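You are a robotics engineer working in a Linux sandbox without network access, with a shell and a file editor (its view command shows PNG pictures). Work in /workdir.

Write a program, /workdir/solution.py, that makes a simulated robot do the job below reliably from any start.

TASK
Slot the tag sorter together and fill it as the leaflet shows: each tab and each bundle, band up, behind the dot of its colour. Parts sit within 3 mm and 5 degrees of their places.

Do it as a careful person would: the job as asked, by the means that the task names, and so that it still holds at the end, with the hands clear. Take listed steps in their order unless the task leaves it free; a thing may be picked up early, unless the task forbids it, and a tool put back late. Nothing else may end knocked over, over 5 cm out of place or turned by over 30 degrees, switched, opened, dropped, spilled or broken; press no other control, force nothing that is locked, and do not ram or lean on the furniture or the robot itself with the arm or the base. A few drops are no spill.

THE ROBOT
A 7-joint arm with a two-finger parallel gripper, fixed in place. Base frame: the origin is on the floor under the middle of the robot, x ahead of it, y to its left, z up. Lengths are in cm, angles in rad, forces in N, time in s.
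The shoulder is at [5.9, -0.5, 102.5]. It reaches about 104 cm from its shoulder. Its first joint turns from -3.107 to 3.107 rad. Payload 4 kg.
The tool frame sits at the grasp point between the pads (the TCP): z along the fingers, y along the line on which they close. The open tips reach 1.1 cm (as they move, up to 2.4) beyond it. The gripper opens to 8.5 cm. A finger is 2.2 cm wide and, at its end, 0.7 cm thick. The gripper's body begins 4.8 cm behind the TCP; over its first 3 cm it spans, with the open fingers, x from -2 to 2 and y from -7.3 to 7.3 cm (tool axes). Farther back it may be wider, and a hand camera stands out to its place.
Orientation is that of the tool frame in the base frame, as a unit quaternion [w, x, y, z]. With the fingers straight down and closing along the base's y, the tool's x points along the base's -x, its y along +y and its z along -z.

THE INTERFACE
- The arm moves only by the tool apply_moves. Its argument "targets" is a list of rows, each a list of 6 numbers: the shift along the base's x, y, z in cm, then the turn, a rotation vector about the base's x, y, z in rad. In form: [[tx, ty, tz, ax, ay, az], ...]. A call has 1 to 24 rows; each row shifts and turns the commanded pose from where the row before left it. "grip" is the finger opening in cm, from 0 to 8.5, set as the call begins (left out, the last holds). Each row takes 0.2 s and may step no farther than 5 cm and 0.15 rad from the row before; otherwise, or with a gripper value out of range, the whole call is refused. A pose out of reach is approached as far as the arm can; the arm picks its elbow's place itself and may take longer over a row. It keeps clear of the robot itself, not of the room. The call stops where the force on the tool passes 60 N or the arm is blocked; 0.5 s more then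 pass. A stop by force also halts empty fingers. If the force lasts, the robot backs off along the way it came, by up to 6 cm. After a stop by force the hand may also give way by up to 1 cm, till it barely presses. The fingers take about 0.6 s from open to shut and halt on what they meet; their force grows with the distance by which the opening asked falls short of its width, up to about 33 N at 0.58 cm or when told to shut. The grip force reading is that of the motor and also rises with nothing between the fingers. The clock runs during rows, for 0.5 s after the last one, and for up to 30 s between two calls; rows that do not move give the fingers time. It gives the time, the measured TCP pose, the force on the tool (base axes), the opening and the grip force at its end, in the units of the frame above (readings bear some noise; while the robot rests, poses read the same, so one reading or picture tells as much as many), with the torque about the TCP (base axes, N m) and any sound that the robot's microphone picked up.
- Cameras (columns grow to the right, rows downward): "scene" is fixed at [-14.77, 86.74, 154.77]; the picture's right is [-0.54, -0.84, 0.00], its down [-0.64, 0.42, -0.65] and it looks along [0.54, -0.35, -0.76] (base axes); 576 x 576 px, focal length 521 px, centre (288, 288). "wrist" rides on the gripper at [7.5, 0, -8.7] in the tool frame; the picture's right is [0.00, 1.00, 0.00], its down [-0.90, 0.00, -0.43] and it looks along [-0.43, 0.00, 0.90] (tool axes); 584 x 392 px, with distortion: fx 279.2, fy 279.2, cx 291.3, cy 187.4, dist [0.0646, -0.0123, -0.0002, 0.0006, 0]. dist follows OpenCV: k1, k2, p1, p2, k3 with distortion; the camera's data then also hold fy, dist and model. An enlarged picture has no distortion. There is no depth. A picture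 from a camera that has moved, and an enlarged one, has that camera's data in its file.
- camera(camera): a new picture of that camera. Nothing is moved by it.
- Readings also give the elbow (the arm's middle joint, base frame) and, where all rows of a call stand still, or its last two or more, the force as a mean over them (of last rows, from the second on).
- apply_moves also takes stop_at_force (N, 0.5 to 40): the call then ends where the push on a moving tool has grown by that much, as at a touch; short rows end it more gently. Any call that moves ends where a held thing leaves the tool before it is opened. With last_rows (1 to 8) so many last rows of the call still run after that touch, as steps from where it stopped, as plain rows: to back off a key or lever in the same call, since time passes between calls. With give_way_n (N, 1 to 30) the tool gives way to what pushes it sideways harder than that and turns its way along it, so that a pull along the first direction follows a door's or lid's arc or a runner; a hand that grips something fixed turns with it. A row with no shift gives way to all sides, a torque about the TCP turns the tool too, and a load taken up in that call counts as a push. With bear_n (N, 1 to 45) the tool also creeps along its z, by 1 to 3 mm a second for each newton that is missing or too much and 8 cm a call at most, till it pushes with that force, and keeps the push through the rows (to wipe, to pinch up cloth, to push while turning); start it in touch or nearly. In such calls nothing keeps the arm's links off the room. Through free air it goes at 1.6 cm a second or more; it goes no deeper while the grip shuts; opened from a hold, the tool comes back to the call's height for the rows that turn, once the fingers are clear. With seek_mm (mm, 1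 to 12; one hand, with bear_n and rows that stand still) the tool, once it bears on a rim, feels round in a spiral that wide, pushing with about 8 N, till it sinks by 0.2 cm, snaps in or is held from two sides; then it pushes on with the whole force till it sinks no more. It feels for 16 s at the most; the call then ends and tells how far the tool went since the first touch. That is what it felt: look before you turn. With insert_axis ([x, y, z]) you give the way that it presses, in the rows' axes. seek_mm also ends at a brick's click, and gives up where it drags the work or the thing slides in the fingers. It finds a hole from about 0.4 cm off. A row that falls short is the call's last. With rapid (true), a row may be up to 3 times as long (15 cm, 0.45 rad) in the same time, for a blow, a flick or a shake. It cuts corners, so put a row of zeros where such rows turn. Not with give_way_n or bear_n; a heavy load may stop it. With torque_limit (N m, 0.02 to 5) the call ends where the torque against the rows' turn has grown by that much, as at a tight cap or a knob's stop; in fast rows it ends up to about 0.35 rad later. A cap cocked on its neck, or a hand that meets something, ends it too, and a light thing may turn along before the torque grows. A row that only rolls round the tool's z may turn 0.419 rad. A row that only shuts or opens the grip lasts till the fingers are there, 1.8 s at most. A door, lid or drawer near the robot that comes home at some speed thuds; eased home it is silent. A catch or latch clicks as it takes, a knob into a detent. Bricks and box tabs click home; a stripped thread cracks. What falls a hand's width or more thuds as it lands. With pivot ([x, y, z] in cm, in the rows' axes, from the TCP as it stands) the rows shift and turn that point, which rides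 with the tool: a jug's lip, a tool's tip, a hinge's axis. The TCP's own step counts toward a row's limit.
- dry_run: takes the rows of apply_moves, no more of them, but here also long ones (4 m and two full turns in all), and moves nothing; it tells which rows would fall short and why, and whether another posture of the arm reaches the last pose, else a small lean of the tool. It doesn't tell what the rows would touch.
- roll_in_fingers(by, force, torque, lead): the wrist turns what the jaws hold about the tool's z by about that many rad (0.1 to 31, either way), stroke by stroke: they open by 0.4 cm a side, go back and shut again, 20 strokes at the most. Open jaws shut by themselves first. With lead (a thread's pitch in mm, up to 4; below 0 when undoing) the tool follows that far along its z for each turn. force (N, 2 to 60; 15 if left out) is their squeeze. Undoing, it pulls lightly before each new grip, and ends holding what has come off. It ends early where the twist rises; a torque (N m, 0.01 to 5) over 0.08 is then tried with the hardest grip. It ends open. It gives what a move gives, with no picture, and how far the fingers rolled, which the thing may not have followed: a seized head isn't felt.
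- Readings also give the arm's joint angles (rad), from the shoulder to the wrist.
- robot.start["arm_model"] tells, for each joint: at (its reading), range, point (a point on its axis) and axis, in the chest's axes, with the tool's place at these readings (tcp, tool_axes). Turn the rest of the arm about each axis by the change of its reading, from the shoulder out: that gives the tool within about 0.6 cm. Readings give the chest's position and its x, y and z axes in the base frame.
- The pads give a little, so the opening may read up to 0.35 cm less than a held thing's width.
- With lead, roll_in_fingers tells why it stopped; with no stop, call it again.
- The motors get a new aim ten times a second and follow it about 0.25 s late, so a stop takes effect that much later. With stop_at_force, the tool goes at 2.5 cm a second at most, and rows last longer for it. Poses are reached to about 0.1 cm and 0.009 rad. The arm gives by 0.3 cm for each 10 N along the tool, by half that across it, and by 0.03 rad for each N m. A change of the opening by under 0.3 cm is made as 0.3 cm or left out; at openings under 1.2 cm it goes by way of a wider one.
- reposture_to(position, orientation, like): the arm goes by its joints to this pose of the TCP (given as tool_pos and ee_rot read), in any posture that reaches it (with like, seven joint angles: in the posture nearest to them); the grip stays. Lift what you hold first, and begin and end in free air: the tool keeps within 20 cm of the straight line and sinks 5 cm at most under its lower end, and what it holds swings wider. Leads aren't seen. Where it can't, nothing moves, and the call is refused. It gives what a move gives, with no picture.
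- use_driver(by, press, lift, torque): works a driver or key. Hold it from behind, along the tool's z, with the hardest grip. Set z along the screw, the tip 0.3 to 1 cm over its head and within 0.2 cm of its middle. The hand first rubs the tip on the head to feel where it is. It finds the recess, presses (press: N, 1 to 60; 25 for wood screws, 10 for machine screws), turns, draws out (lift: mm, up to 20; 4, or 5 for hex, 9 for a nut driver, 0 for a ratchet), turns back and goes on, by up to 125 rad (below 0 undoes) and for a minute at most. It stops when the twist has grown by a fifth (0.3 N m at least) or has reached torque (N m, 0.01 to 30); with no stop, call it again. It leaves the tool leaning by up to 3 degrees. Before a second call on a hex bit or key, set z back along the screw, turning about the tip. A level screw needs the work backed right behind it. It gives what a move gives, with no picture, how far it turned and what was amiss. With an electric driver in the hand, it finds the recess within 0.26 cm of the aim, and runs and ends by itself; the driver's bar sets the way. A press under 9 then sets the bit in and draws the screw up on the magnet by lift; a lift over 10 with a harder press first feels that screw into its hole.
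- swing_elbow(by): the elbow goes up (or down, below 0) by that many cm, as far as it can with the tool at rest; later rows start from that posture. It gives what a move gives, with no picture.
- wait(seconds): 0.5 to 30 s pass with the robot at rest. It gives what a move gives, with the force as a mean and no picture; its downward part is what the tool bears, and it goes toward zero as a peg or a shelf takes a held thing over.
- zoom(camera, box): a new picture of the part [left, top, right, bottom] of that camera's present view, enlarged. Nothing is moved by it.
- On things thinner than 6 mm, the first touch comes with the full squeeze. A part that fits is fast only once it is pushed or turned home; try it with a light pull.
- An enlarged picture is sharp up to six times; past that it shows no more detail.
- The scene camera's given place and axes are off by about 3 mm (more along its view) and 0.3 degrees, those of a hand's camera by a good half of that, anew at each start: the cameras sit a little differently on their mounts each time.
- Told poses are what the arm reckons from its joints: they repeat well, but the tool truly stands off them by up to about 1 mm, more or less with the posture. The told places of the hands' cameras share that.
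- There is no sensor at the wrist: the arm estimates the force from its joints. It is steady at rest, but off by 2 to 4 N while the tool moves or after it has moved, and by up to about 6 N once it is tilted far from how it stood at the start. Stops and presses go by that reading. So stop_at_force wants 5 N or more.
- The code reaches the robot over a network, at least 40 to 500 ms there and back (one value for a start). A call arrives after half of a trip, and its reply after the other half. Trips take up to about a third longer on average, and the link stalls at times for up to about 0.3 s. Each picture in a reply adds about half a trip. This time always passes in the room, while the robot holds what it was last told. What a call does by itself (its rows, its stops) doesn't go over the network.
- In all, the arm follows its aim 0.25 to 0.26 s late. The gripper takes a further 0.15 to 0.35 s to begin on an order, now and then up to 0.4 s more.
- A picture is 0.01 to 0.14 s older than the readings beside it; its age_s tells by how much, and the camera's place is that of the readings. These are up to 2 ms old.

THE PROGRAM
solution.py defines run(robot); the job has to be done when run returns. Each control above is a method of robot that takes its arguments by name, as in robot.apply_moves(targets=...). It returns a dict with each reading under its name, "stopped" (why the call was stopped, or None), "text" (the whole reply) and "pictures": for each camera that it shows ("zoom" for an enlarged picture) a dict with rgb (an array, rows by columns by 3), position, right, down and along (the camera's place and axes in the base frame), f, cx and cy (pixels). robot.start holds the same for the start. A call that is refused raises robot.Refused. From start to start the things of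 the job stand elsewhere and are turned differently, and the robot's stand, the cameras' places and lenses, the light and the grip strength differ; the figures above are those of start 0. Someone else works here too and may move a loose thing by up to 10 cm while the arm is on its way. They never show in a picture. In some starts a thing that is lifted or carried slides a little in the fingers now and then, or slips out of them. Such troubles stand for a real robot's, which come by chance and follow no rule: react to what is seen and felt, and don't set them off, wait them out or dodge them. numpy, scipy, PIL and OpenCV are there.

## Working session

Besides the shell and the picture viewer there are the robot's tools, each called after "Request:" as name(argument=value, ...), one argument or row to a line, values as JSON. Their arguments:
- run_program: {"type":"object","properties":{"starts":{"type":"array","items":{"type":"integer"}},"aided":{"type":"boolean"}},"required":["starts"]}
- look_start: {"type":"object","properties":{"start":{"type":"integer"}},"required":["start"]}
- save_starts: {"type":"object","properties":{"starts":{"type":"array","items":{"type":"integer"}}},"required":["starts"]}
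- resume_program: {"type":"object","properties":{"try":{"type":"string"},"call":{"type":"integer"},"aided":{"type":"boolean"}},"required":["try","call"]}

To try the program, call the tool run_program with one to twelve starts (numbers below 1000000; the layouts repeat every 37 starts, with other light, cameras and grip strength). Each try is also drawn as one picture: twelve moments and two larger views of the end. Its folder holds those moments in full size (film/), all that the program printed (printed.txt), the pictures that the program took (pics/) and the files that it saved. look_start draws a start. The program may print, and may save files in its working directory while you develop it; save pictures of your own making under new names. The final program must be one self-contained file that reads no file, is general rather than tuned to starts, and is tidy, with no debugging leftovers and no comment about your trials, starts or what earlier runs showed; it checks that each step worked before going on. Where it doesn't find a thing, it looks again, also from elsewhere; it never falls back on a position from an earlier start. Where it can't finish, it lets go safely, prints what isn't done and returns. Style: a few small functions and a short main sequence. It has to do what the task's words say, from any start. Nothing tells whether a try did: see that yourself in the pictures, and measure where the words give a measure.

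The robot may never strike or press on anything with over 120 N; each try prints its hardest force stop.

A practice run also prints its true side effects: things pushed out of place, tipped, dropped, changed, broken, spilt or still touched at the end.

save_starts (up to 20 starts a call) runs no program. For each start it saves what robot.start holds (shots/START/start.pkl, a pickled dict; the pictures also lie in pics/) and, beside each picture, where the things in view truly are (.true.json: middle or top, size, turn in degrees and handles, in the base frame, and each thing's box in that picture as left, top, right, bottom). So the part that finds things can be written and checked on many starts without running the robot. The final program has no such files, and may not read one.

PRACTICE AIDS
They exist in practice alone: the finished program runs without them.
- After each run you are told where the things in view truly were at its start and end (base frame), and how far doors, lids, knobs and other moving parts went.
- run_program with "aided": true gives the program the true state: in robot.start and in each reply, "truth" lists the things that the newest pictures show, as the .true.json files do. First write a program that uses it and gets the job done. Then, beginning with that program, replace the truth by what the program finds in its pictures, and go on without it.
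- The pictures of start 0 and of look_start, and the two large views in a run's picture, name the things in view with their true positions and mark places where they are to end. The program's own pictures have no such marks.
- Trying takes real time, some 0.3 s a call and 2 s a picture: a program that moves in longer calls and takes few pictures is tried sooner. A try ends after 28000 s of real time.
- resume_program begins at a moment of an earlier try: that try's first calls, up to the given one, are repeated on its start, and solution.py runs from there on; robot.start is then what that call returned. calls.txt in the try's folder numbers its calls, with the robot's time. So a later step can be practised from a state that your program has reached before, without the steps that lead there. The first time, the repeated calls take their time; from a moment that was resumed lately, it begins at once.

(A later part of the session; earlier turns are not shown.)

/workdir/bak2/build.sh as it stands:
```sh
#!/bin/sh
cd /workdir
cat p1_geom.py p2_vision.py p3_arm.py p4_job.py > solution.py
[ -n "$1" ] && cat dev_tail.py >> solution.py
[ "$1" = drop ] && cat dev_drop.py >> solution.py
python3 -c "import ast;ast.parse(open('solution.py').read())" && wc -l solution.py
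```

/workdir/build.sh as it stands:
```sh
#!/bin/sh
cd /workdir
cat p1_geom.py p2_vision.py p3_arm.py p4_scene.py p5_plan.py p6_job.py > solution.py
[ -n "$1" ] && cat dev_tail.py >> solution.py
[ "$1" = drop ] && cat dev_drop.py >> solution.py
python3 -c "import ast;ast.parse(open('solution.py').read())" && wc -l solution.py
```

Request:
run_program(
  starts=[57,58,59,60,61,62,63,64,65,66,67,68],
)

```text
start 57: the program ran to its end; ended at 827 s after 520 calls; force stops 0; side effects: none; picture: runs/028_start57/film.png
truly, at the start (base frame, cm): long wall middle [39.9, 59.1, 77.1], turned -45.0 degrees; long wall middle [42.8, 61.9, 77.1], turned -45.0 degrees; divider middle [10.0, 64.2, 77.4], turned -45.0 degrees; divider middle [3.9, 70.4, 77.4], turned -45.0 degrees; divider middle [13.1, 67.3, 77.4], turned -45.0 degrees; divider middle [7.0, 73.5, 77.4], turned -45.0 degrees; divider middle [16.2, 70.4, 77.4], turned -45.0 degrees; divider middle [10.1, 76.6, 77.4], turned -45.0 degrees; blue size tab middle [34.4, 42.2, 76.2], turned -165.0 degrees; blue tag bundle middle [55.4, 26.7, 79.1], turned -45.0 degrees; yellow size tab middle [18.2, 58.0, 76.2], turned 167.0 degrees; yellow tag bundle middle [59.4, 30.7, 79.1], turned -45.0 degrees; red size tab middle [36.8, 37.5, 76.6], turned -45.0 degrees; red tag bundle middle [51.5, 22.8, 79.1], turned -45.0 degrees; green size tab middle [23.0, 51.3, 76.6], turned -45.0 degrees; green tag bundle middle [49.3, 32.8, 79.1], turned -45.0 degrees
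truly, at the end (base frame, cm): long wall middle [32.9, 52.1, 78.1], turned -45.0 degrees; long wall middle [35.6, 54.8, 78.1], turned -45.0 degrees; divider middle [22.6, 65.2, 79.2], turned -135.0 degrees; divider middle [32.0, 55.8, 79.2], turned -135.0 degrees; divider middle [27.3, 60.5, 79.2], turned -135.0 degrees; divider middle [41.3, 46.5, 79.2], turned -135.0 degrees; divider middle [36.6, 51.2, 79.2], turned -135.0 degrees; divider middle [46.0, 41.8, 79.2], turned -135.0 degrees; blue size tab middle [23.5, 61.5, 80.8], turned -45.0 degrees; blue tag bundle middle [24.9, 62.7, 80.9], turned -45.0 degrees; yellow size tab middle [28.3, 56.8, 80.8], turned 135.0 degrees; yellow tag bundle middle [29.6, 58.3, 80.9], turned -45.0 degrees; red size tab middle [32.8, 52.2, 80.8], turned -45.0 degrees; red tag bundle middle [34.3, 53.5, 80.9], turned -45.0 degrees; green size tab middle [37.6, 47.5, 80.8], turned -45.0 degrees; green tag bundle middle [38.9, 48.8, 80.9], turned -45.0 degrees
The sorter is built and filled.

start 58: the program ran to its end; ended at 651 s after 513 calls; force stops 0; side effects: none; picture: runs/028_start58/film.png
truly, at the start (base frame, cm): long wall middle [47.0, 44.9, 77.1], turned -45.0 degrees; long wall middle [49.8, 47.7, 77.1], turned -45.0 degrees; divider middle [17.1, 50.1, 77.4], turned -45.0 degrees; divider middle [10.9, 56.2, 77.4], turned -45.0 degrees; divider middle [20.2, 53.2, 77.4], turned -45.0 degrees; divider middle [14.1, 59.3, 77.4], turned -45.0 degrees; divider middle [23.3, 56.3, 77.4], turned -45.0 degrees; divider middle [17.2, 62.4, 77.4], turned -45.0 degrees; blue size tab middle [39.2, 27.9, 76.6], turned -45.0 degrees; blue tag bundle middle [62.5, 12.6, 79.1], turned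 -45.0 degrees; yellow size tab middle [25.4, 41.7, 76.6], turned -45.0 degrees; yellow tag bundle middle [66.5, 16.6, 79.1], turned -45.0 degrees; red size tab middle [43.8, 23.3, 76.6], turned -45.0 degrees; red tag bundle middle [58.5, 8.6, 79.1], turned -45.0 degrees; green size tab middle [30.0, 37.1, 76.6], turned -45.0 degrees; green tag bundle middle [56.4, 18.7, 79.1], turned -45.0 degrees
truly, at the end (base frame, cm): long wall middle [40.1, 38.0, 78.1], turned -45.0 degrees; long wall middle [42.8, 40.7, 78.1], turned -45.0 degrees; divider middle [29.7, 51.0, 79.2], turned -135.0 degrees; divider middle [39.1, 41.7, 79.2], turned -135.0 degrees; divider middle [34.4, 46.4, 79.2], turned -135.0 degrees; divider middle [48.4, 32.4, 79.2], turned -135.0 degrees; divider middle [43.7, 37.0, 79.2], turned -135.0 degrees; divider middle [53.1, 27.7, 79.2], turned -135.0 degrees; blue size tab middle [30.7, 47.3, 80.8], turned -45.0 degrees; blue tag bundle middle [32.0, 48.6, 80.9], turned -46.0 degrees; yellow size tab middle [35.5, 42.6, 80.8], turned -45.0 degrees; yellow tag bundle middle [36.7, 43.8, 80.9], turned -45.0 degrees; red size tab middle [40.0, 38.1, 80.8], turned -45.0 degrees; red tag bundle middle [41.4, 39.3, 80.9], turned -45.0 degrees; green size tab middle [44.7, 33.3, 80.8], turned -45.0 degrees; green tag bundle middle [45.9, 34.6, 80.9], turned -45.0 degrees
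The sorter is built and filled.

start 59: the program ran to its end; ended at 803 s after 588 calls; force stops 0; side effects: none; picture: runs/028_start59/film.png
truly, at the start (base frame, cm): long wall middle [43.5, 55.5, 77.1], turned -45.0 degrees; long wall middle [46.3, 58.3, 77.1], turned -45.0 degrees; divider middle [13.6, 60.7, 77.4], turned -45.0 degrees; divider middle [7.4, 66.8, 77.4], turned -45.0 degrees; divider middle [16.7, 63.8, 77.4], turned -45.0 degrees; divider middle [10.5, 69.9, 77.4], turned -45.0 degrees; divider middle [19.8, 66.9, 77.4], turned -45.0 degrees; divider middle [13.6, 73.0, 77.4], turned -45.0 degrees; blue size tab middle [35.7, 38.5, 76.6], turned -45.0 degrees; blue tag bundle middle [59.0, 23.2, 79.1], turned -45.0 degrees; yellow size tab middle [21.9, 55.2, 76.2], turned -55.0 degrees; yellow tag bundle middle [62.9, 27.2, 79.1], turned -45.0 degrees; red size tab middle [40.3, 33.9, 76.6], turned -45.0 degrees; red tag bundle middle [55.0, 19.2, 79.1], turned -45.0 degrees; green size tab middle [29.5, 47.2, 76.2], turned -148.0 degrees; green tag bundle middle [52.9, 29.3, 79.1], turned -45.0 degrees
truly, at the end (base frame, cm): long wall middle [36.5, 48.6, 78.1], turned -45.0 degrees; long wall middle [39.2, 51.3, 78.1], turned -45.0 degrees; divider middle [26.2, 61.6, 79.2], turned -135.0 degrees; divider middle [35.5, 52.3, 79.2], turned -135.0 degrees; divider middle [30.9, 56.9, 79.2], turned -135.0 degrees; divider middle [44.9, 42.9, 79.2], turned -135.0 degrees; divider middle [40.2, 47.6, 79.2], turned -135.0 degrees; divider middle [49.5, 38.3, 79.2], turned -135.0 degrees; blue size tab middle [27.2, 57.9, 80.8], turned -45.0 degrees; blue tag bundle middle [28.6, 59.2, 80.9], turned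 -45.0 degrees; yellow size tab middle [31.8, 53.3, 80.8], turned -45.0 degrees; yellow tag bundle middle [33.2, 54.6, 80.9], turned -45.0 degrees; red size tab middle [36.5, 48.6, 80.8], turned -45.0 degrees; red tag bundle middle [37.9, 50.0, 80.9], turned -45.0 degrees; green size tab middle [41.2, 43.9, 80.8], turned -45.0 degrees; green tag bundle middle [42.5, 45.3, 80.9], turned -45.0 degrees
green bundle: it slipped out of the fingers
The sorter is built and filled.

start 60: the program ran to its end; ended at 964 s after 596 calls; force stops 0; side effects: none; picture: runs/028_start60/film.png
truly, at the start (base frame, cm): long wall middle [39.9, 59.1, 77.1], turned -45.0 degrees; long wall middle [42.8, 61.9, 77.1], turned -45.0 degrees; divider middle [10.0, 64.2, 77.4], turned -45.0 degrees; divider middle [3.9, 70.4, 77.4], turned -45.0 degrees; divider middle [13.1, 67.3, 77.4], turned -45.0 degrees; divider middle [7.0, 73.5, 77.4], turned -45.0 degrees; divider middle [16.2, 70.4, 77.4], turned -45.0 degrees; divider middle [10.1, 76.6, 77.4], turned -45.0 degrees; blue size tab middle [32.2, 42.1, 76.6], turned -45.0 degrees; blue tag bundle middle [55.4, 26.7, 79.1], turned -45.0 degrees; yellow size tab middle [18.4, 55.9, 76.6], turned -45.0 degrees; yellow tag bundle middle [59.4, 30.7, 79.1], turned -45.0 degrees; red size tab middle [36.8, 37.5, 76.6], turned -45.0 degrees; red tag bundle middle [51.5, 22.8, 79.1], turned -45.0 degrees; green size tab middle [23.0, 51.3, 76.6], turned -45.0 degrees; green tag bundle middle [49.3, 32.8, 79.1], turned -45.0 degrees
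truly, at the end (base frame, cm): long wall middle [33.0, 52.1, 78.1], turned -45.0 degrees; long wall middle [35.7, 54.8, 78.1], turned -45.0 degrees; divider middle [22.7, 65.1, 79.2], turned -135.0 degrees; divider middle [32.0, 55.8, 79.2], turned -135.0 degrees; divider middle [27.3, 60.5, 79.2], turned -135.0 degrees; divider middle [41.4, 46.4, 79.2], turned -135.0 degrees; divider middle [36.7, 51.1, 79.2], turned -135.0 degrees; divider middle [46.0, 41.8, 79.2], turned -135.0 degrees; blue size tab middle [23.5, 61.6, 80.8], turned -45.0 degrees; blue tag bundle middle [25.1, 62.7, 80.9], turned -45.0 degrees; yellow size tab middle [28.3, 56.8, 80.8], turned -45.0 degrees; yellow tag bundle middle [29.7, 58.2, 80.9], turned -45.0 degrees; red size tab middle [32.9, 52.2, 80.8], turned -45.0 degrees; red tag bundle middle [34.3, 53.4, 80.9], turned -45.0 degrees; green size tab middle [37.6, 47.5, 80.8], turned -45.0 degrees; green tag bundle middle [38.9, 48.7, 80.9], turned -45.0 degrees
blue tab: it is hemmed in
The sorter is built and filled.

start 61: the program ran to its end; ended at 727 s after 527 calls; force stops 0; side effects: none; picture: runs/028_start61/film.png
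truly, at the start (base frame, cm): long wall middle [54.1, 52.0, 77.1], turned -45.0 degrees; long wall middle [56.9, 54.8, 77.1], turned -45.0 degrees; divider middle [24.2, 57.1, 77.4], turned -45.0 degrees; divider middle [18.0, 63.3, 77.4], turned -45.0 degrees; divider middle [27.3, 60.3, 77.4], turned -45.0 degrees; divider middle [21.1, 66.4, 77.4], turned -45.0 degrees; divider middle [30.4, 63.4, 77.4], turned -45.0 degrees; divider middle [24.2, 69.5, 77.4], turned -45.0 degrees; blue size tab middle [46.3, 35.0, 76.6], turned -45.0 degrees; blue tag bundle middle [69.6, 19.7, 79.1], turned -45.0 degrees; yellow size tab middle [32.5, 48.8, 76.6], turned -45.0 degrees; yellow tag bundle middle [73.5, 23.6, 79.1], turned -45.0 degrees; red size tab middle [50.9, 30.4, 76.6], turned -45.0 degrees; red tag bundle middle [65.6, 15.7, 79.1], turned -45.0 degrees; green size tab middle [37.1, 44.2, 76.6], turned -45.0 degrees; green tag bundle middle [63.5, 25.8, 79.1], turned -45.0 degrees
truly, at the end (base frame, cm): long wall middle [47.2, 45.0, 78.1], turned -45.0 degrees; long wall middle [49.9, 47.7, 78.1], turned -45.0 degrees; divider middle [36.9, 58.1, 79.2], turned -135.0 degrees; divider middle [46.2, 48.8, 79.2], turned -135.0 degrees; divider middle [41.5, 53.4, 79.2], turned -135.0 degrees; divider middle [55.5, 39.4, 79.2], turned -135.0 degrees; divider middle [50.9, 44.1, 79.2], turned -135.0 degrees; divider middle [60.2, 34.7, 79.2], turned -135.0 degrees; blue size tab middle [37.9, 54.4, 80.8], turned -45.0 degrees; blue tag bundle middle [39.1, 55.6, 80.9], turned -45.0 degrees; yellow size tab middle [42.6, 49.7, 80.8], turned -45.0 degrees; yellow tag bundle middle [43.8, 51.0, 80.9], turned -45.0 degrees; red size tab middle [47.1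, 45.1, 80.8], turned -45.0 degrees; red tag bundle middle [48.5, 46.5, 80.9], turned -45.0 degrees; green size tab middle [51.8, 40.4, 80.8], turned -45.0 degrees; green tag bundle middle [53.1, 41.8, 80.9], turned -45.0 degrees
The sorter is built and filled.

start 62: the program ran to its end; ended at 756 s after 569 calls; force stops 0; side effects: none; picture: runs/028_start62/film.png
truly, at the start (base frame, cm): long wall middle [39.9, 44.9, 77.1], turned -45.0 degrees; long wall middle [42.8, 47.7, 77.1], turned -45.0 degrees; divider middle [10.0, 50.1, 77.4], turned -45.0 degrees; divider middle [3.9, 56.2, 77.4], turned -45.0 degrees; divider middle [13.1, 53.2, 77.4], turned -45.0 degrees; divider middle [7.0, 59.3, 77.4], turned -45.0 degrees; divider middle [16.3, 56.3, 77.4], turned -45.0 degrees; divider middle [10.1, 62.4, 77.4], turned -45.0 degrees; blue size tab middle [32.2, 27.9, 76.6], turned -45.0 degrees; blue tag bundle middle [55.4, 12.6, 79.1], turned -45.0 degrees; yellow size tab middle [19.2, 43.8, 76.2], turned -76.0 degrees; yellow tag bundle middle [59.4, 16.6, 79.1], turned -45.0 degrees; red size tab middle [36.8, 23.3, 76.6], turned -45.0 degrees; red tag bundle middle [51.5, 8.6, 79.1], turned -45.0 degrees; green size tab middle [23.0, 37.1, 76.6], turned -45.0 degrees; green tag bundle middle [49.4, 18.7, 79.1], turned -45.0 degrees
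truly, at the end (base frame, cm): long wall middle [33.0, 38.0, 78.1], turned -45.0 degrees; long wall middle [35.7, 40.7, 78.1], turned -45.0 degrees; divider middle [22.7, 51.0, 79.2], turned -135.0 degrees; divider middle [32.0, 41.7, 79.2], turned -135.0 degrees; divider middle [27.3, 46.3, 79.2], turned -135.0 degrees; divider middle [41.3, 32.3, 79.2], turned -135.0 degrees; divider middle [36.7, 37.0, 79.2], turned -135.0 degrees; divider middle [46.0, 27.6, 79.2], turned -135.0 degrees; blue size tab middle [23.7, 47.3, 80.8], turned -45.0 degrees; blue tag bundle middle [25.1, 48.5, 80.9], turned -45.0 degrees; yellow size tab middle [28.3, 42.7, 80.8], turned -45.0 degrees; yellow tag bundle middle [29.7, 44.1, 80.9], turned -45.0 degrees; red size tab middle [32.9, 38.0, 80.8], turned -45.0 degrees; red tag bundle middle [34.3, 39.4, 80.9], turned -45.0 degrees; green size tab middle [37.7, 33.2, 80.8], turned -45.0 degrees; green tag bundle middle [38.9, 34.6, 80.9], turned -45.0 degrees
The sorter is built and filled.

start 63: the program ran to its end; ended at 984 s after 601 calls; force stops 0; side effects: none; picture: runs/028_start63/film.png
truly, at the start (base frame, cm): long wall middle [47.0, 59.0, 77.1], turned -45.0 degrees; long wall middle [49.9, 61.9, 77.1], turned -45.0 degrees; divider middle [17.1, 64.2, 77.4], turned -45.0 degrees; divider middle [11.0, 70.4, 77.4], turned -45.0 degrees; divider middle [20.2, 67.3, 77.4], turned -45.0 degrees; divider middle [14.1, 73.5, 77.4], turned -45.0 degrees; divider middle [23.3, 70.4, 77.4], turned -45.0 degrees; divider middle [17.2, 76.6, 77.4], turned -45.0 degrees; blue size tab middle [39.2, 42.1, 76.6], turned -45.0 degrees; blue tag bundle middle [62.5, 26.7, 79.1], turned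 -45.0 degrees; yellow size tab middle [25.5, 55.9, 76.6], turned -45.0 degrees; yellow tag bundle middle [66.5, 30.7, 79.1], turned -45.0 degrees; red size tab middle [43.8, 37.5, 76.6], turned -45.0 degrees; red tag bundle middle [58.5, 22.8, 79.1], turned -45.0 degrees; green size tab middle [30.1, 51.3, 76.6], turned -45.0 degrees; green tag bundle middle [56.4, 32.8, 79.1], turned -45.0 degrees
truly, at the end (base frame, cm): long wall middle [40.1, 52.1, 78.1], turned -45.0 degrees; long wall middle [42.8, 54.8, 78.1], turned -45.0 degrees; divider middle [29.8, 65.1, 79.2], turned -135.0 degrees; divider middle [39.1, 55.8, 79.2], turned -135.0 degrees; divider middle [34.4, 60.5, 79.2], turned -135.0 degrees; divider middle [48.4, 46.5, 79.2], turned -135.0 degrees; divider middle [43.8, 51.1, 79.2], turned -135.0 degrees; divider middle [53.1, 41.8, 79.2], turned -135.0 degrees; blue size tab middle [30.7, 61.5, 80.8], turned -45.0 degrees; blue tag bundle middle [32.0, 62.8, 80.9], turned -45.0 degrees; yellow size tab middle [35.4, 56.8, 80.8], turned -45.0 degrees; yellow tag bundle middle [36.7, 58.2, 80.9], turned -45.0 degrees; red size tab middle [40.1, 52.1, 80.8], turned -45.0 degrees; red tag bundle middle [41.5, 53.4, 80.9], turned -45.0 degrees; green size tab middle [44.7, 47.5, 80.8], turned -45.0 degrees; green tag bundle middle [46.1, 48.8, 80.9], turned -45.0 degrees
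divider: it slipped out of the fingers
The sorter is built and filled.

start 64: the program ran to its end; ended at 871 s after 520 calls; force stops 0; side effects: none; picture: runs/028_start64/film.png
truly, at the start (base frame, cm): long wall middle [50.5, 48.4, 77.1], turned -45.0 degrees; long wall middle [53.4, 51.3, 77.1], turned -45.0 degrees; divider middle [20.6, 53.6, 77.4], turned -45.0 degrees; divider middle [14.5, 59.8, 77.4], turned -45.0 degrees; divider middle [23.7, 56.7, 77.4], turned -45.0 degrees; divider middle [17.6, 62.9, 77.4], turned -45.0 degrees; divider middle [26.9, 59.8, 77.4], turned -45.0 degrees; divider middle [20.7, 66.0, 77.4], turned -45.0 degrees; blue size tab middle [42.8, 31.5, 76.6], turned -45.0 degrees; blue tag bundle middle [66.0, 16.1, 79.1], turned -45.0 degrees; yellow size tab middle [26.6, 45.0, 76.2], turned 26.0 degrees; yellow tag bundle middle [70.0, 20.1, 79.1], turned -45.0 degrees; red size tab middle [47.4, 26.9, 76.6], turned -45.0 degrees; red tag bundle middle [62.1, 12.2, 79.1], turned -45.0 degrees; green size tab middle [33.6, 40.7, 76.6], turned -45.0 degrees; green tag bundle middle [60.0, 22.2, 79.1], turned -45.0 degrees
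truly, at the end (base frame, cm): long wall middle [43.6, 41.5, 78.1], turned -45.0 degrees; long wall middle [46.3, 44.2, 78.1], turned -45.0 degrees; divider middle [33.3, 54.5, 79.2], turned -135.0 degrees; divider middle [42.6, 45.2, 79.2], turned -135.0 degrees; divider middle [37.9, 49.9, 79.2], turned -135.0 degrees; divider middle [52.0, 35.8, 79.2], turned -135.0 degrees; divider middle [47.3, 40.5, 79.2], turned -135.0 degrees; divider middle [56.6, 31.2, 79.2], turned -135.0 degrees; blue size tab middle [34.3, 50.8, 80.8], turned -45.0 degrees; blue tag bundle middle [35.6, 52.2, 80.9], turned -46.0 degrees; yellow size tab middle [38.9, 46.2, 80.8], turned 135.0 degrees; yellow tag bundle middle [40.3, 47.6, 80.9], turned -46.0 degrees; red size tab middle [43.6, 41.5, 80.8], turned -45.0 degrees; red tag bundle middle [45.0, 43.0, 80.9], turned -46.0 degrees; green size tab middle [48.2, 36.9, 80.8], turned -45.0 degrees; green tag bundle middle [49.7, 38.2, 80.9], turned -45.0 degrees
The sorter is built and filled.

start 65: the program ran to its end; ended at 742 s after 509 calls; force stops 0; side effects: none; picture: runs/028_start65/film.png
truly, at the start (base frame, cm): long wall middle [50.6, 41.4, 77.1], turned -45.0 degrees; long wall middle [53.4, 44.2, 77.1], turned -45.0 degrees; divider middle [20.6, 46.5, 77.4], turned -45.0 degrees; divider middle [14.5, 52.7, 77.4], turned -45.0 degrees; divider middle [23.7, 49.6, 77.4], turned -45.0 degrees; divider middle [17.6, 55.8, 77.4], turned -45.0 degrees; divider middle [26.9, 52.8, 77.4], turned -45.0 degrees; divider middle [20.7, 58.9, 77.4], turned -45.0 degrees; blue size tab middle [42.8, 24.4, 76.6], turned -45.0 degrees; blue tag bundle middle [66.0, 9.1, 79.1], turned -45.0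 degrees; yellow size tab middle [29.0, 38.2, 76.6], turned -45.0 degrees; yellow tag bundle middle [70.0, 13.0, 79.1], turned -45.0 degrees; red size tab middle [47.4, 19.8, 76.6], turned -45.0 degrees; red tag bundle middle [62.1, 5.1, 79.1], turned -45.0 degrees; green size tab middle [33.6, 33.6, 76.6], turned -45.0 degrees; green tag bundle middle [60.0, 15.1, 79.1], turned -45.0 degrees
truly, at the end (base frame, cm): long wall middle [43.6, 34.4, 78.1], turned -45.0 degrees; long wall middle [46.3, 37.1, 78.1], turned -45.0 degrees; divider middle [33.3, 47.4, 79.2], turned -135.0 degrees; divider middle [42.6, 38.1, 79.2], turned -135.0 degrees; divider middle [37.9, 42.8, 79.2], turned -135.0 degrees; divider middle [51.9, 28.8, 79.2], turned -135.0 degrees; divider middle [47.3, 33.4, 79.2], turned -135.0 degrees; divider middle [56.6, 24.1, 79.2], turned -135.0 degrees; blue size tab middle [34.2, 43.8, 80.8], turned -45.0 degrees; blue tag bundle middle [35.6, 45.0, 80.9], turned -45.0 degrees; yellow size tab middle [38.9, 39.1, 80.8], turned -45.0 degrees; yellow tag bundle middle [40.3, 40.6, 80.9], turned -45.0 degrees; red size tab middle [43.6, 34.4, 80.8], turned -45.0 degrees; red tag bundle middle [44.8, 35.9, 80.9], turned -45.0 degrees; green size tab middle [48.2, 29.8, 80.8], turned -45.0 degrees; green tag bundle middle [49.5, 31.1, 80.9], turned -45.0 degrees
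The sorter is built and filled.

start 66: the program ran to its end; ended at 1183 s after 686 calls; force stops 1, the hardest at 60 N; side effects: none; picture: runs/028_start66/film.png
truly, at the start (base frame, cm): long wall middle [47.0, 52.0, 77.1], turned -45.0 degrees; long wall middle [49.8, 54.8, 77.1], turned -45.0 degrees; divider middle [17.1, 57.1, 77.4], turned -45.0 degrees; divider middle [10.9, 63.3, 77.4], turned -45.0 degrees; divider middle [20.2, 60.2, 77.4], turned -45.0 degrees; divider middle [14.1, 66.4, 77.4], turned -45.0 degrees; divider middle [23.3, 63.4, 77.4], turned -45.0 degrees; divider middle [17.2, 69.5, 77.4], turned -45.0 degrees; blue size tab middle [39.2, 37.6, 76.2], turned 40.0 degrees; blue tag bundle middle [62.5, 19.7, 79.1], turned -45.0 degrees; yellow size tab middle [25.4, 48.8, 76.6], turned -45.0 degrees; yellow tag bundle middle [66.5, 23.6, 79.1], turned -45.0 degrees; red size tab middle [43.8, 30.4, 76.6], turned -45.0 degrees; red tag bundle middle [58.5, 15.7, 79.1], turned -45.0 degrees; green size tab middle [30.0, 44.2, 76.6], turned -45.0 degrees; green tag bundle middle [56.4, 25.7, 79.1], turned -45.0 degrees
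truly, at the end (base frame, cm): long wall middle [40.1, 45.1, 78.1], turned -45.0 degrees; long wall middle [42.8, 47.8, 78.1], turned -45.0 degrees; divider middle [29.8, 58.1, 79.2], turned -135.0 degrees; divider middle [39.1, 48.8, 79.2], turned -135.0 degrees; divider middle [34.4, 53.4, 79.2], turned -135.0 degrees; divider middle [48.4, 39.4, 79.2], turned -135.0 degrees; divider middle [43.8, 44.1, 79.2], turned -135.0 degrees; divider middle [53.1, 34.8, 79.2], turned -135.0 degrees; blue size tab middle [30.7, 54.4, 80.8], turned 135.0 degrees; blue tag bundle middle [32.0, 55.8, 80.9], turned -45.0 degrees; yellow size tab middle [35.4, 49.8, 80.8], turned -45.0 degrees; yellow tag bundle middle [36.7, 51.1, 80.9], turned -45.0 degrees; red size tab middle [40.1, 45.1, 80.8], turned -45.0 degrees; red tag bundle middle [41.4, 46.4, 80.9], turned -45.0 degrees; green size tab middle [44.7, 40.5, 80.8], turned -45.0 degrees; green tag bundle middle [46.0, 41.7, 80.9], turned -45.0 degrees
divider: it slipped out of the fingers
blue tab: it slipped out of the fingers
The sorter is built and filled.

start 67: the program ran to its end; ended at 857 s after 508 calls; force stops 0; side effects: none; picture: runs/028_start67/film.png
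truly, at the start (base frame, cm): long wall middle [47.0, 44.9, 77.1], turned -45.0 degrees; long wall middle [49.8, 47.7, 77.1], turned -45.0 degrees; divider middle [17.1, 50.1, 77.4], turned -45.0 degrees; divider middle [10.9, 56.2, 77.4], turned -45.0 degrees; divider middle [20.2, 53.2, 77.4], turned -45.0 degrees; divider middle [14.1, 59.3, 77.4], turned -45.0 degrees; divider middle [23.3, 56.3, 77.4], turned -45.0 degrees; divider middle [17.2, 62.4, 77.4], turned -45.0 degrees; blue size tab middle [39.2, 27.9, 76.6], turned -45.0 degrees; blue tag bundle middle [62.5, 12.6, 79.1], turned -45.0 degrees; yellow size tab middle [25.4, 41.7, 76.6], turned -45.0 degrees; yellow tag bundle middle [66.5, 16.6, 79.1], turned -45.0 degrees; red size tab middle [45.5, 24.4, 76.2], turned -59.0 degrees; red tag bundle middle [58.5, 8.6, 79.1], turned -45.0 degrees; green size tab middle [32.0, 37.6, 76.2], turned 86.0 degrees; green tag bundle middle [56.4, 18.7, 79.1], turned -45.0 degrees
truly, at the end (base frame, cm): long wall middle [40.0, 38.0, 78.1], turned -45.0 degrees; long wall middle [42.7, 40.7, 78.1], turned -45.0 degrees; divider middle [29.7, 51.0, 79.2], turned -135.0 degrees; divider middle [39.1, 41.7, 79.2], turned -135.0 degrees; divider middle [34.4, 46.3, 79.2], turned -135.0 degrees; divider middle [48.4, 32.3, 79.2], turned -135.0 degrees; divider middle [43.7, 37.0, 79.2], turned -135.0 degrees; divider middle [53.1, 27.7, 79.2], turned -135.0 degrees; blue size tab middle [30.7, 47.4, 80.8], turned -45.0 degrees; blue tag bundle middle [32.0, 48.6, 80.9], turned -45.0 degrees; yellow size tab middle [35.4, 42.6, 80.8], turned -45.0 degrees; yellow tag bundle middle [36.7, 44.0, 80.9], turned -45.0 degrees; red size tab middle [40.0, 38.0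, 80.8], turned -45.0 degrees; red tag bundle middle [41.3, 39.3, 80.9], turned -45.0 degrees; green size tab middle [44.7, 33.3, 80.8], turned 135.0 degrees; green tag bundle middle [46.1, 34.6, 80.9], turned -45.0 degrees
The sorter is built and filled.

start 68: the program ran to its end; ended at 683 s after 506 calls; force stops 0; side effects: none; picture: runs/028_start68/film.png
truly, at the start (base frame, cm): long wall middle [43.5, 48.4, 77.1], turned -45.0 degrees; long wall middle [46.3, 51.3, 77.1], turned -45.0 degrees; divider middle [13.6, 53.6, 77.4], turned -45.0 degrees; divider middle [7.4, 59.8, 77.4], turned -45.0 degrees; divider middle [16.7, 56.7, 77.4], turned -45.0 degrees; divider middle [10.5, 62.9, 77.4], turned -45.0 degrees; divider middle [19.8, 59.8, 77.4], turned -45.0 degrees; divider middle [13.6, 66.0, 77.4], turned -45.0 degrees; blue size tab middle [35.7, 31.5, 76.6], turned -45.0 degrees; blue tag bundle middle [59.0, 16.1, 79.1], turned -45.0 degrees; yellow size tab middle [21.9, 45.3, 76.6], turned -45.0 degrees; yellow tag bundle middle [62.9, 20.1, 79.1], turned -45.0 degrees; red size tab middle [40.0, 29.3, 76.2], turned -63.0 degrees; red tag bundle middle [55.0, 12.2, 79.1], turned -45.0 degrees; green size tab middle [28.8, 39.8, 76.2], turned -46.0 degrees; green tag bundle middle [52.9, 22.2, 79.1], turned -45.0 degrees
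truly, at the end (base frame, cm): long wall middle [36.5, 41.5, 78.1], turned -45.0 degrees; long wall middle [39.2, 44.2, 78.1], turned -45.0 degrees; divider middle [26.2, 54.5, 79.2], turned -135.0 degrees; divider middle [35.5, 45.2, 79.2], turned -135.0 degrees; divider middle [30.9, 49.9, 79.2], turned -135.0 degrees; divider middle [44.9, 35.9, 79.2], turned -135.0 degrees; divider middle [40.2, 40.5, 79.2], turned -135.0 degrees; divider middle [49.5, 31.2, 79.2], turned -135.0 degrees; blue size tab middle [27.2, 50.8, 80.8], turned -45.0 degrees; blue tag bundle middle [28.5, 52.2, 80.9], turned -45.0 degrees; yellow size tab middle [31.8, 46.2, 80.8], turned -45.0 degrees; yellow tag bundle middle [33.1, 47.4, 80.9], turned -45.0 degrees; red size tab middle [36.5, 41.5, 80.8], turned -45.0 degrees; red tag bundle middle [37.8, 42.8, 80.9], turned -45.0 degrees; green size tab middle [41.2, 36.9, 80.8], turned -45.0 degrees; green tag bundle middle [42.5, 38.2, 80.9], turned -45.0 degrees
The sorter is built and filled.
```

```bash
cd /workdir && cp solution.py bak2/solution_run028.py && ls runs/028_start66 && grep -n -i "force\|stopped" runs/028_start66/calls.txt | grep -v stop_at_force | head; head -c 600 runs/028_start66/calls.txt; ls runs/028_start66/pics | tail -3; cat runs/028_start60/printed.txt
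```

```text
calls.txt
film
film.png
pics
printed.txt
solution.py
1 1.5 s apply_moves
2 4.5 s apply_moves
3 7.6 s apply_moves
4 7.9 s camera
5 10.6 s apply_moves
6 11.9 s wait
7 12.2 s zoom
8 16.1 s apply_moves
9 17.4 s wait
10 17.8 s zoom
11 19.8 s apply_moves
12 21.2 s wait
13 21.5 s zoom
14 25.3 s apply_moves
15 26.6 s wait
16 26.9 s zoom
17 30.8 s apply_moves
18 32.1 s wait
19 32.4 s zoom
20 34.2 s apply_moves
21 35.6 s wait
22 35.9 s zoom
23 39.7 s apply_moves
24 41.0 s wait
25 41.4 s zoom
26 43.8 s apply_moves
27 45.1 s wait
28 45.4 s zoom
29 48.0 s apply_moves
30 49.4 s wait
31 49.7 s zoom
32 52.1 s apply_moves
33 53.5 s wait
34 53.8 s zoom
35 56.1 s 740_zoom.png
743_zoom.json
743_zoom.png
blue tab: it is hemmed in
The sorter is built and filled.
```

View /workdir/runs/028_start66/film.png

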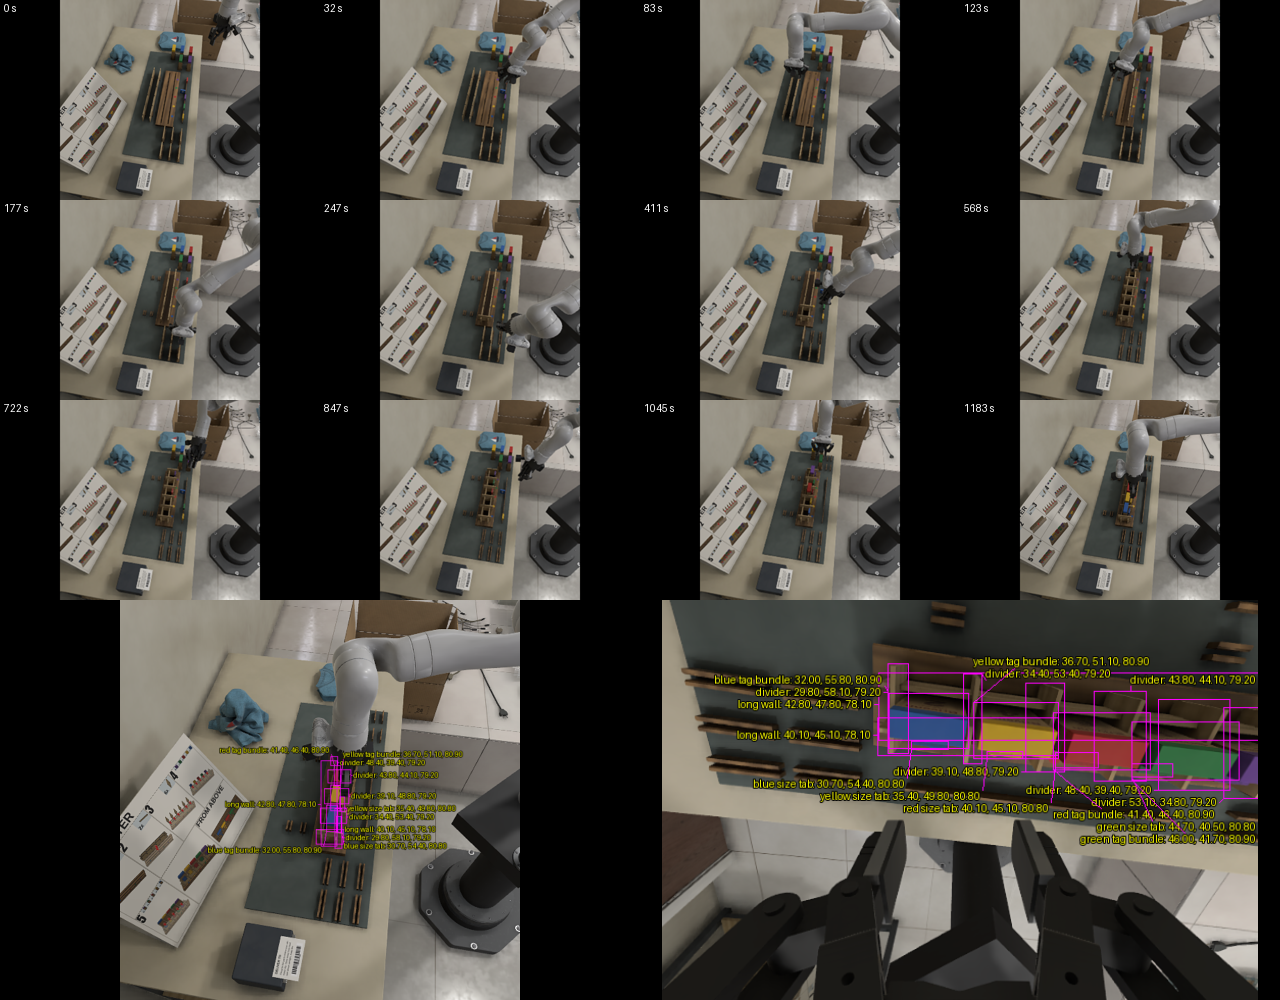

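```bash
cd /workdir && ./build.sh dev
```

```text
1749 solution.py
```

Request:
run_program(
  starts=[66,60,69,70,71,72],
)

```text
start 66: the program ran to its end; ended at 1235 s after 726 calls; force stops 0; side effects: none; picture: runs/029_start66/film.png
truly, at the start (base frame, cm): long wall middle [47.0, 52.0, 77.1], turned -45.0 degrees; long wall middle [49.8, 54.8, 77.1], turned -45.0 degrees; divider middle [17.1, 57.1, 77.4], turned -45.0 degrees; divider middle [10.9, 63.3, 77.4], turned -45.0 degrees; divider middle [20.2, 60.2, 77.4], turned -45.0 degrees; divider middle [14.1, 66.4, 77.4], turned -45.0 degrees; divider middle [23.3, 63.4, 77.4], turned -45.0 degrees; divider middle [17.2, 69.5, 77.4], turned -45.0 degrees; blue size tab middle [39.2, 37.6, 76.2], turned 40.0 degrees; blue tag bundle middle [62.5, 19.7, 79.1], turned -45.0 degrees; yellow size tab middle [25.4, 48.8, 76.6], turned -45.0 degrees; yellow tag bundle middle [66.5, 23.6, 79.1], turned -45.0 degrees; red size tab middle [43.8, 30.4, 76.6], turned -45.0 degrees; red tag bundle middle [58.5, 15.7, 79.1], turned -45.0 degrees; green size tab middle [30.0, 44.2, 76.6], turned -45.0 degrees; green tag bundle middle [56.4, 25.7, 79.1], turned -45.0 degrees
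truly, at the end (base frame, cm): long wall middle [40.1, 45.1, 78.1], turned -45.0 degrees; long wall middle [42.8, 47.7, 78.1], turned -45.0 degrees; divider middle [29.8, 58.1, 79.2], turned -135.0 degrees; divider middle [39.1, 48.7, 79.2], turned -135.0 degrees; divider middle [34.4, 53.4, 79.2], turned -135.0 degrees; divider middle [48.4, 39.4, 79.2], turned -135.0 degrees; divider middle [43.8, 44.1, 79.2], turned -135.0 degrees; divider middle [53.1, 34.7, 79.2], turned -135.0 degrees; blue size tab middle [30.7, 54.4, 80.8], turned 135.0 degrees; blue tag bundle middle [32.1, 55.6, 80.9], turned -45.0 degrees; yellow size tab middle [35.4, 49.7, 80.8], turned -45.0 degrees; yellow tag bundle middle [36.6, 51.0, 80.9], turned -45.0 degrees; red size tab middle [40.1, 45.1, 80.8], turned -45.0 degrees; red tag bundle middle [41.6, 46.5, 80.9], turned -46.0 degrees; green size tab middle [44.7, 40.4, 80.8], turned -45.0 degrees; green tag bundle middle [46.1, 41.7, 80.9], turned -45.0 degrees
blue tab: it slipped out of the fingers
green bundle: it slipped out of the fingers
The sorter is built and filled.

start 60: the program ran to its end; ended at 772 s after 512 calls; force stops 0; side effects: none; picture: runs/029_start60/film.png
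truly, at the start (base frame, cm): long wall middle [39.9, 59.1, 77.1], turned -45.0 degrees; long wall middle [42.8, 61.9, 77.1], turned -45.0 degrees; divider middle [10.0, 64.2, 77.4], turned -45.0 degrees; divider middle [3.9, 70.4, 77.4], turned -45.0 degrees; divider middle [13.1, 67.3, 77.4], turned -45.0 degrees; divider middle [7.0, 73.5, 77.4], turned -45.0 degrees; divider middle [16.2, 70.4, 77.4], turned -45.0 degrees; divider middle [10.1, 76.6, 77.4], turned -45.0 degrees; blue size tab middle [32.2, 42.1, 76.6], turned -45.0 degrees; blue tag bundle middle [55.4, 26.7, 79.1], turned -45.0 degrees; yellow size tab middle [18.4, 55.9, 76.6], turned -45.0 degrees; yellow tag bundle middle [59.4, 30.7, 79.1], turned -45.0 degrees; red size tab middle [36.8, 37.5, 76.6], turned -45.0 degrees; red tag bundle middle [51.5, 22.8, 79.1], turned -45.0 degrees; green size tab middle [23.0, 51.3, 76.6], turned -45.0 degrees; green tag bundle middle [49.3, 32.8, 79.1], turned -45.0 degrees
truly, at the end (base frame, cm): long wall middle [33.0, 52.1, 78.1], turned -45.0 degrees; long wall middle [35.7, 54.8, 78.1], turned -45.0 degrees; divider middle [22.7, 65.1, 79.2], turned -135.0 degrees; divider middle [32.0, 55.8, 79.2], turned -135.0 degrees; divider middle [27.4, 60.5, 79.2], turned -135.0 degrees; divider middle [41.4, 46.5, 79.2], turned -135.0 degrees; divider middle [36.7, 51.1, 79.2], turned -135.0 degrees; divider middle [46.1, 41.8, 79.2], turned -135.0 degrees; blue size tab middle [23.7, 61.5, 80.8], turned -45.0 degrees; blue tag bundle middle [25.1, 62.7, 80.9], turned -45.0 degrees; yellow size tab middle [28.3, 56.8, 80.8], turned -45.0 degrees; yellow tag bundle middle [29.7, 58.2, 80.9], turned -45.0 degrees; red size tab middle [33.0, 52.2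, 80.8], turned -45.0 degrees; red tag bundle middle [34.4, 53.4, 80.9], turned -45.0 degrees; green size tab middle [37.7, 47.4, 80.8], turned -45.0 degrees; green tag bundle middle [39.0, 48.8, 80.9], turned -45.0 degrees
The sorter is built and filled.

start 69: the program ran to its end; ended at 794 s after 508 calls; force stops 0; side effects: none; picture: runs/029_start69/film.png
truly, at the start (base frame, cm): long wall middle [43.5, 48.4, 77.1], turned -45.0 degrees; long wall middle [46.3, 51.3, 77.1], turned -45.0 degrees; divider middle [13.6, 53.6, 77.4], turned -45.0 degrees; divider middle [7.4, 59.8, 77.4], turned -45.0 degrees; divider middle [16.7, 56.7, 77.4], turned -45.0 degrees; divider middle [10.5, 62.9, 77.4], turned -45.0 degrees; divider middle [19.8, 59.8, 77.4], turned -45.0 degrees; divider middle [13.6, 66.0, 77.4], turned -45.0 degrees; blue size tab middle [35.6, 33.7, 76.2], turned -65.0 degrees; blue tag bundle middle [59.0, 16.1, 79.1], turned -45.0 degrees; yellow size tab middle [21.9, 45.3, 76.6], turned -45.0 degrees; yellow tag bundle middle [62.9, 20.1, 79.1], turned -45.0 degrees; red size tab middle [40.3, 26.9, 76.6], turned -45.0 degrees; red tag bundle middle [55.0, 12.2, 79.1], turned -45.0 degrees; green size tab middle [26.5, 40.7, 76.6], turned -45.0 degrees; green tag bundle middle [52.9, 22.2, 79.1], turned -45.0 degrees
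truly, at the end (base frame, cm): long wall middle [36.5, 41.5, 78.1], turned -45.0 degrees; long wall middle [39.2, 44.2, 78.1], turned -45.0 degrees; divider middle [26.2, 54.5, 79.2], turned -135.0 degrees; divider middle [35.5, 45.2, 79.2], turned -135.0 degrees; divider middle [30.9, 49.9, 79.2], turned -135.0 degrees; divider middle [44.9, 35.9, 79.2], turned -135.0 degrees; divider middle [40.2, 40.6, 79.2], turned -135.0 degrees; divider middle [49.5, 31.2, 79.2], turned -135.0 degrees; blue size tab middle [27.1, 50.9, 80.8], turned -45.0 degrees; blue tag bundle middle [28.6, 52.2, 80.9], turned -45.0 degrees; yellow size tab middle [31.9, 46.2, 80.8], turned -45.0 degrees; yellow tag bundle middle [33.1, 47.4, 80.9], turned -45.0 degrees; red size tab middle [36.5, 41.5, 80.8], turned -45.0 degrees; red tag bundle middle [37.8, 42.8, 80.9], turned -45.0 degrees; green size tab middle [41.2, 36.9, 80.8], turned -45.0 degrees; green tag bundle middle [42.5, 38.2, 80.9], turned -45.0 degrees
The sorter is built and filled.

start 70: the program ran to its end; ended at 697 s after 503 calls; force stops 0; side effects: none; picture: runs/029_start70/film.png
truly, at the start (base frame, cm): long wall middle [47.0, 44.9, 77.1], turned -45.0 degrees; long wall middle [49.8, 47.7, 77.1], turned -45.0 degrees; divider middle [17.1, 50.1, 77.4], turned -45.0 degrees; divider middle [10.9, 56.2, 77.4], turned -45.0 degrees; divider middle [20.2, 53.2, 77.4], turned -45.0 degrees; divider middle [14.1, 59.3, 77.4], turned -45.0 degrees; divider middle [23.3, 56.3, 77.4], turned -45.0 degrees; divider middle [17.2, 62.4, 77.4], turned -45.0 degrees; blue size tab middle [39.2, 27.9, 76.6], turned -45.0 degrees; blue tag bundle middle [62.5, 12.6, 79.1], turned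 -45.0 degrees; yellow size tab middle [25.4, 41.7, 76.6], turned -45.0 degrees; yellow tag bundle middle [66.5, 16.6, 79.1], turned -45.0 degrees; red size tab middle [43.8, 23.3, 76.6], turned -45.0 degrees; red tag bundle middle [58.5, 8.6, 79.1], turned -45.0 degrees; green size tab middle [30.0, 37.1, 76.6], turned -45.0 degrees; green tag bundle middle [56.4, 18.7, 79.1], turned -45.0 degrees
truly, at the end (base frame, cm): long wall middle [40.0, 38.0, 78.1], turned -45.0 degrees; long wall middle [42.7, 40.7, 78.1], turned -45.0 degrees; divider middle [29.7, 51.0, 79.2], turned -135.0 degrees; divider middle [39.1, 41.7, 79.2], turned -135.0 degrees; divider middle [34.4, 46.3, 79.2], turned -135.0 degrees; divider middle [48.4, 32.3, 79.2], turned -135.0 degrees; divider middle [43.7, 37.0, 79.2], turned -135.0 degrees; divider middle [53.1, 27.6, 79.2], turned -135.0 degrees; blue size tab middle [30.7, 47.3, 80.8], turned -45.0 degrees; blue tag bundle middle [32.1, 48.6, 80.9], turned -45.0 degrees; yellow size tab middle [35.4, 42.6, 80.8], turned -45.0 degrees; yellow tag bundle middle [36.7, 44.0, 80.9], turned -45.0 degrees; red size tab middle [40.0, 38.0, 80.8], turned -45.0 degrees; red tag bundle middle [41.3, 39.3, 80.9], turned -45.0 degrees; green size tab middle [44.7, 33.3, 80.8], turned -45.0 degrees; green tag bundle middle [46.1, 34.6, 80.9], turned -45.0 degrees
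The sorter is built and filled.

start 71: the program ran to its end; ended at 743 s after 509 calls; force stops 0; side effects: none; picture: runs/029_start71/film.png
truly, at the start (base frame, cm): long wall middle [39.9, 52.0, 77.1], turned -45.0 degrees; long wall middle [42.8, 54.8, 77.1], turned -45.0 degrees; divider middle [10.0, 57.1, 77.4], turned -45.0 degrees; divider middle [3.9, 63.3, 77.4], turned -45.0 degrees; divider middle [13.1, 60.2, 77.4], turned -45.0 degrees; divider middle [7.0, 66.4, 77.4], turned -45.0 degrees; divider middle [16.3, 63.4, 77.4], turned -45.0 degrees; divider middle [10.1, 69.5, 77.4], turned -45.0 degrees; blue size tab middle [32.2, 35.0, 76.6], turned -45.0 degrees; blue tag bundle middle [55.4, 19.7, 79.1], turned -45.0 degrees; yellow size tab middle [16.0, 49.1, 76.2], turned -48.0 degrees; yellow tag bundle middle [59.4, 23.6, 79.1], turned -45.0 degrees; red size tab middle [36.8, 30.4, 76.6], turned -45.0 degrees; red tag bundle middle [51.5, 15.7, 79.1], turned -45.0 degrees; green size tab middle [23.0, 44.2, 76.6], turned -45.0 degrees; green tag bundle middle [49.4, 25.7, 79.1], turned -45.0 degrees
truly, at the end (base frame, cm): long wall middle [32.9, 45.1, 78.1], turned -45.0 degrees; long wall middle [35.6, 47.8, 78.1], turned -45.0 degrees; divider middle [22.6, 58.1, 79.2], turned -135.0 degrees; divider middle [32.0, 48.8, 79.2], turned -135.0 degrees; divider middle [27.3, 53.4, 79.2], turned -135.0 degrees; divider middle [41.3, 39.4, 79.2], turned -135.0 degrees; divider middle [36.6, 44.1, 79.2], turned -135.0 degrees; divider middle [45.9, 34.8, 79.2], turned -135.0 degrees; blue size tab middle [23.6, 54.4, 80.8], turned -45.0 degrees; blue tag bundle middle [24.9, 55.7, 80.9], turned -45.0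 degrees; yellow size tab middle [28.3, 49.7, 80.8], turned -45.0 degrees; yellow tag bundle middle [29.5, 51.0, 80.9], turned -45.0 degrees; red size tab middle [32.9, 45.1, 80.8], turned -45.0 degrees; red tag bundle middle [34.3, 46.4, 80.9], turned -45.0 degrees; green size tab middle [37.6, 40.4, 80.8], turned -45.0 degrees; green tag bundle middle [38.8, 41.7, 80.9], turned -45.0 degrees
The sorter is built and filled.

start 72: the program ran to its end; ended at 667 s after 517 calls; force stops 0; side effects: none; picture: runs/029_start72/film.png
truly, at the start (base frame, cm): long wall middle [50.5, 55.5, 77.1], turned -45.0 degrees; long wall middle [53.4, 58.3, 77.1], turned -45.0 degrees; divider middle [20.6, 60.7, 77.4], turned -45.0 degrees; divider middle [14.5, 66.8, 77.4], turned -45.0 degrees; divider middle [23.7, 63.8, 77.4], turned -45.0 degrees; divider middle [17.6, 69.9, 77.4], turned -45.0 degrees; divider middle [26.9, 66.9, 77.4], turned -45.0 degrees; divider middle [20.7, 73.0, 77.4], turned -45.0 degrees; blue size tab middle [42.8, 38.5, 76.6], turned -45.0 degrees; blue tag bundle middle [66.0, 23.2, 79.1], turned -45.0 degrees; yellow size tab middle [29.0, 52.3, 76.6], turned -45.0 degrees; yellow tag bundle middle [70.0, 27.2, 79.1], turned -45.0 degrees; red size tab middle [47.4, 34.0, 76.6], turned -45.0 degrees; red tag bundle middle [62.1, 19.2, 79.1], turned -45.0 degrees; green size tab middle [33.6, 47.7, 76.6], turned -45.0 degrees; green tag bundle middle [60.0, 29.3, 79.1], turned -45.0 degrees
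truly, at the end (base frame, cm): long wall middle [43.6, 48.6, 78.1], turned -45.0 degrees; long wall middle [46.3, 51.3, 78.1], turned -45.0 degrees; divider middle [33.3, 61.6, 79.2], turned -135.0 degrees; divider middle [42.7, 52.3, 79.2], turned -135.0 degrees; divider middle [38.0, 57.0, 79.2], turned -135.0 degrees; divider middle [52.0, 43.0, 79.2], turned -135.0 degrees; divider middle [47.3, 47.6, 79.2], turned -135.0 degrees; divider middle [56.7, 38.3, 79.2], turned -135.0 degrees; blue size tab middle [34.3, 57.9, 80.8], turned -45.0 degrees; blue tag bundle middle [35.7, 59.2, 80.9], turned -45.0 degrees; yellow size tab middle [38.9, 53.3, 80.8], turned -45.0 degrees; yellow tag bundle middle [40.3, 54.6, 80.9], turned -45.0 degrees; red size tab middle [43.6, 48.6, 80.8], turned -45.0 degrees; red tag bundle middle [45.1, 50.0, 80.9], turned -45.0 degrees; green size tab middle [48.3, 43.9, 80.8], turned -45.0 degrees; green tag bundle middle [49.7, 45.3, 80.9], turned -45.0 degrees
The sorter is built and filled.
```

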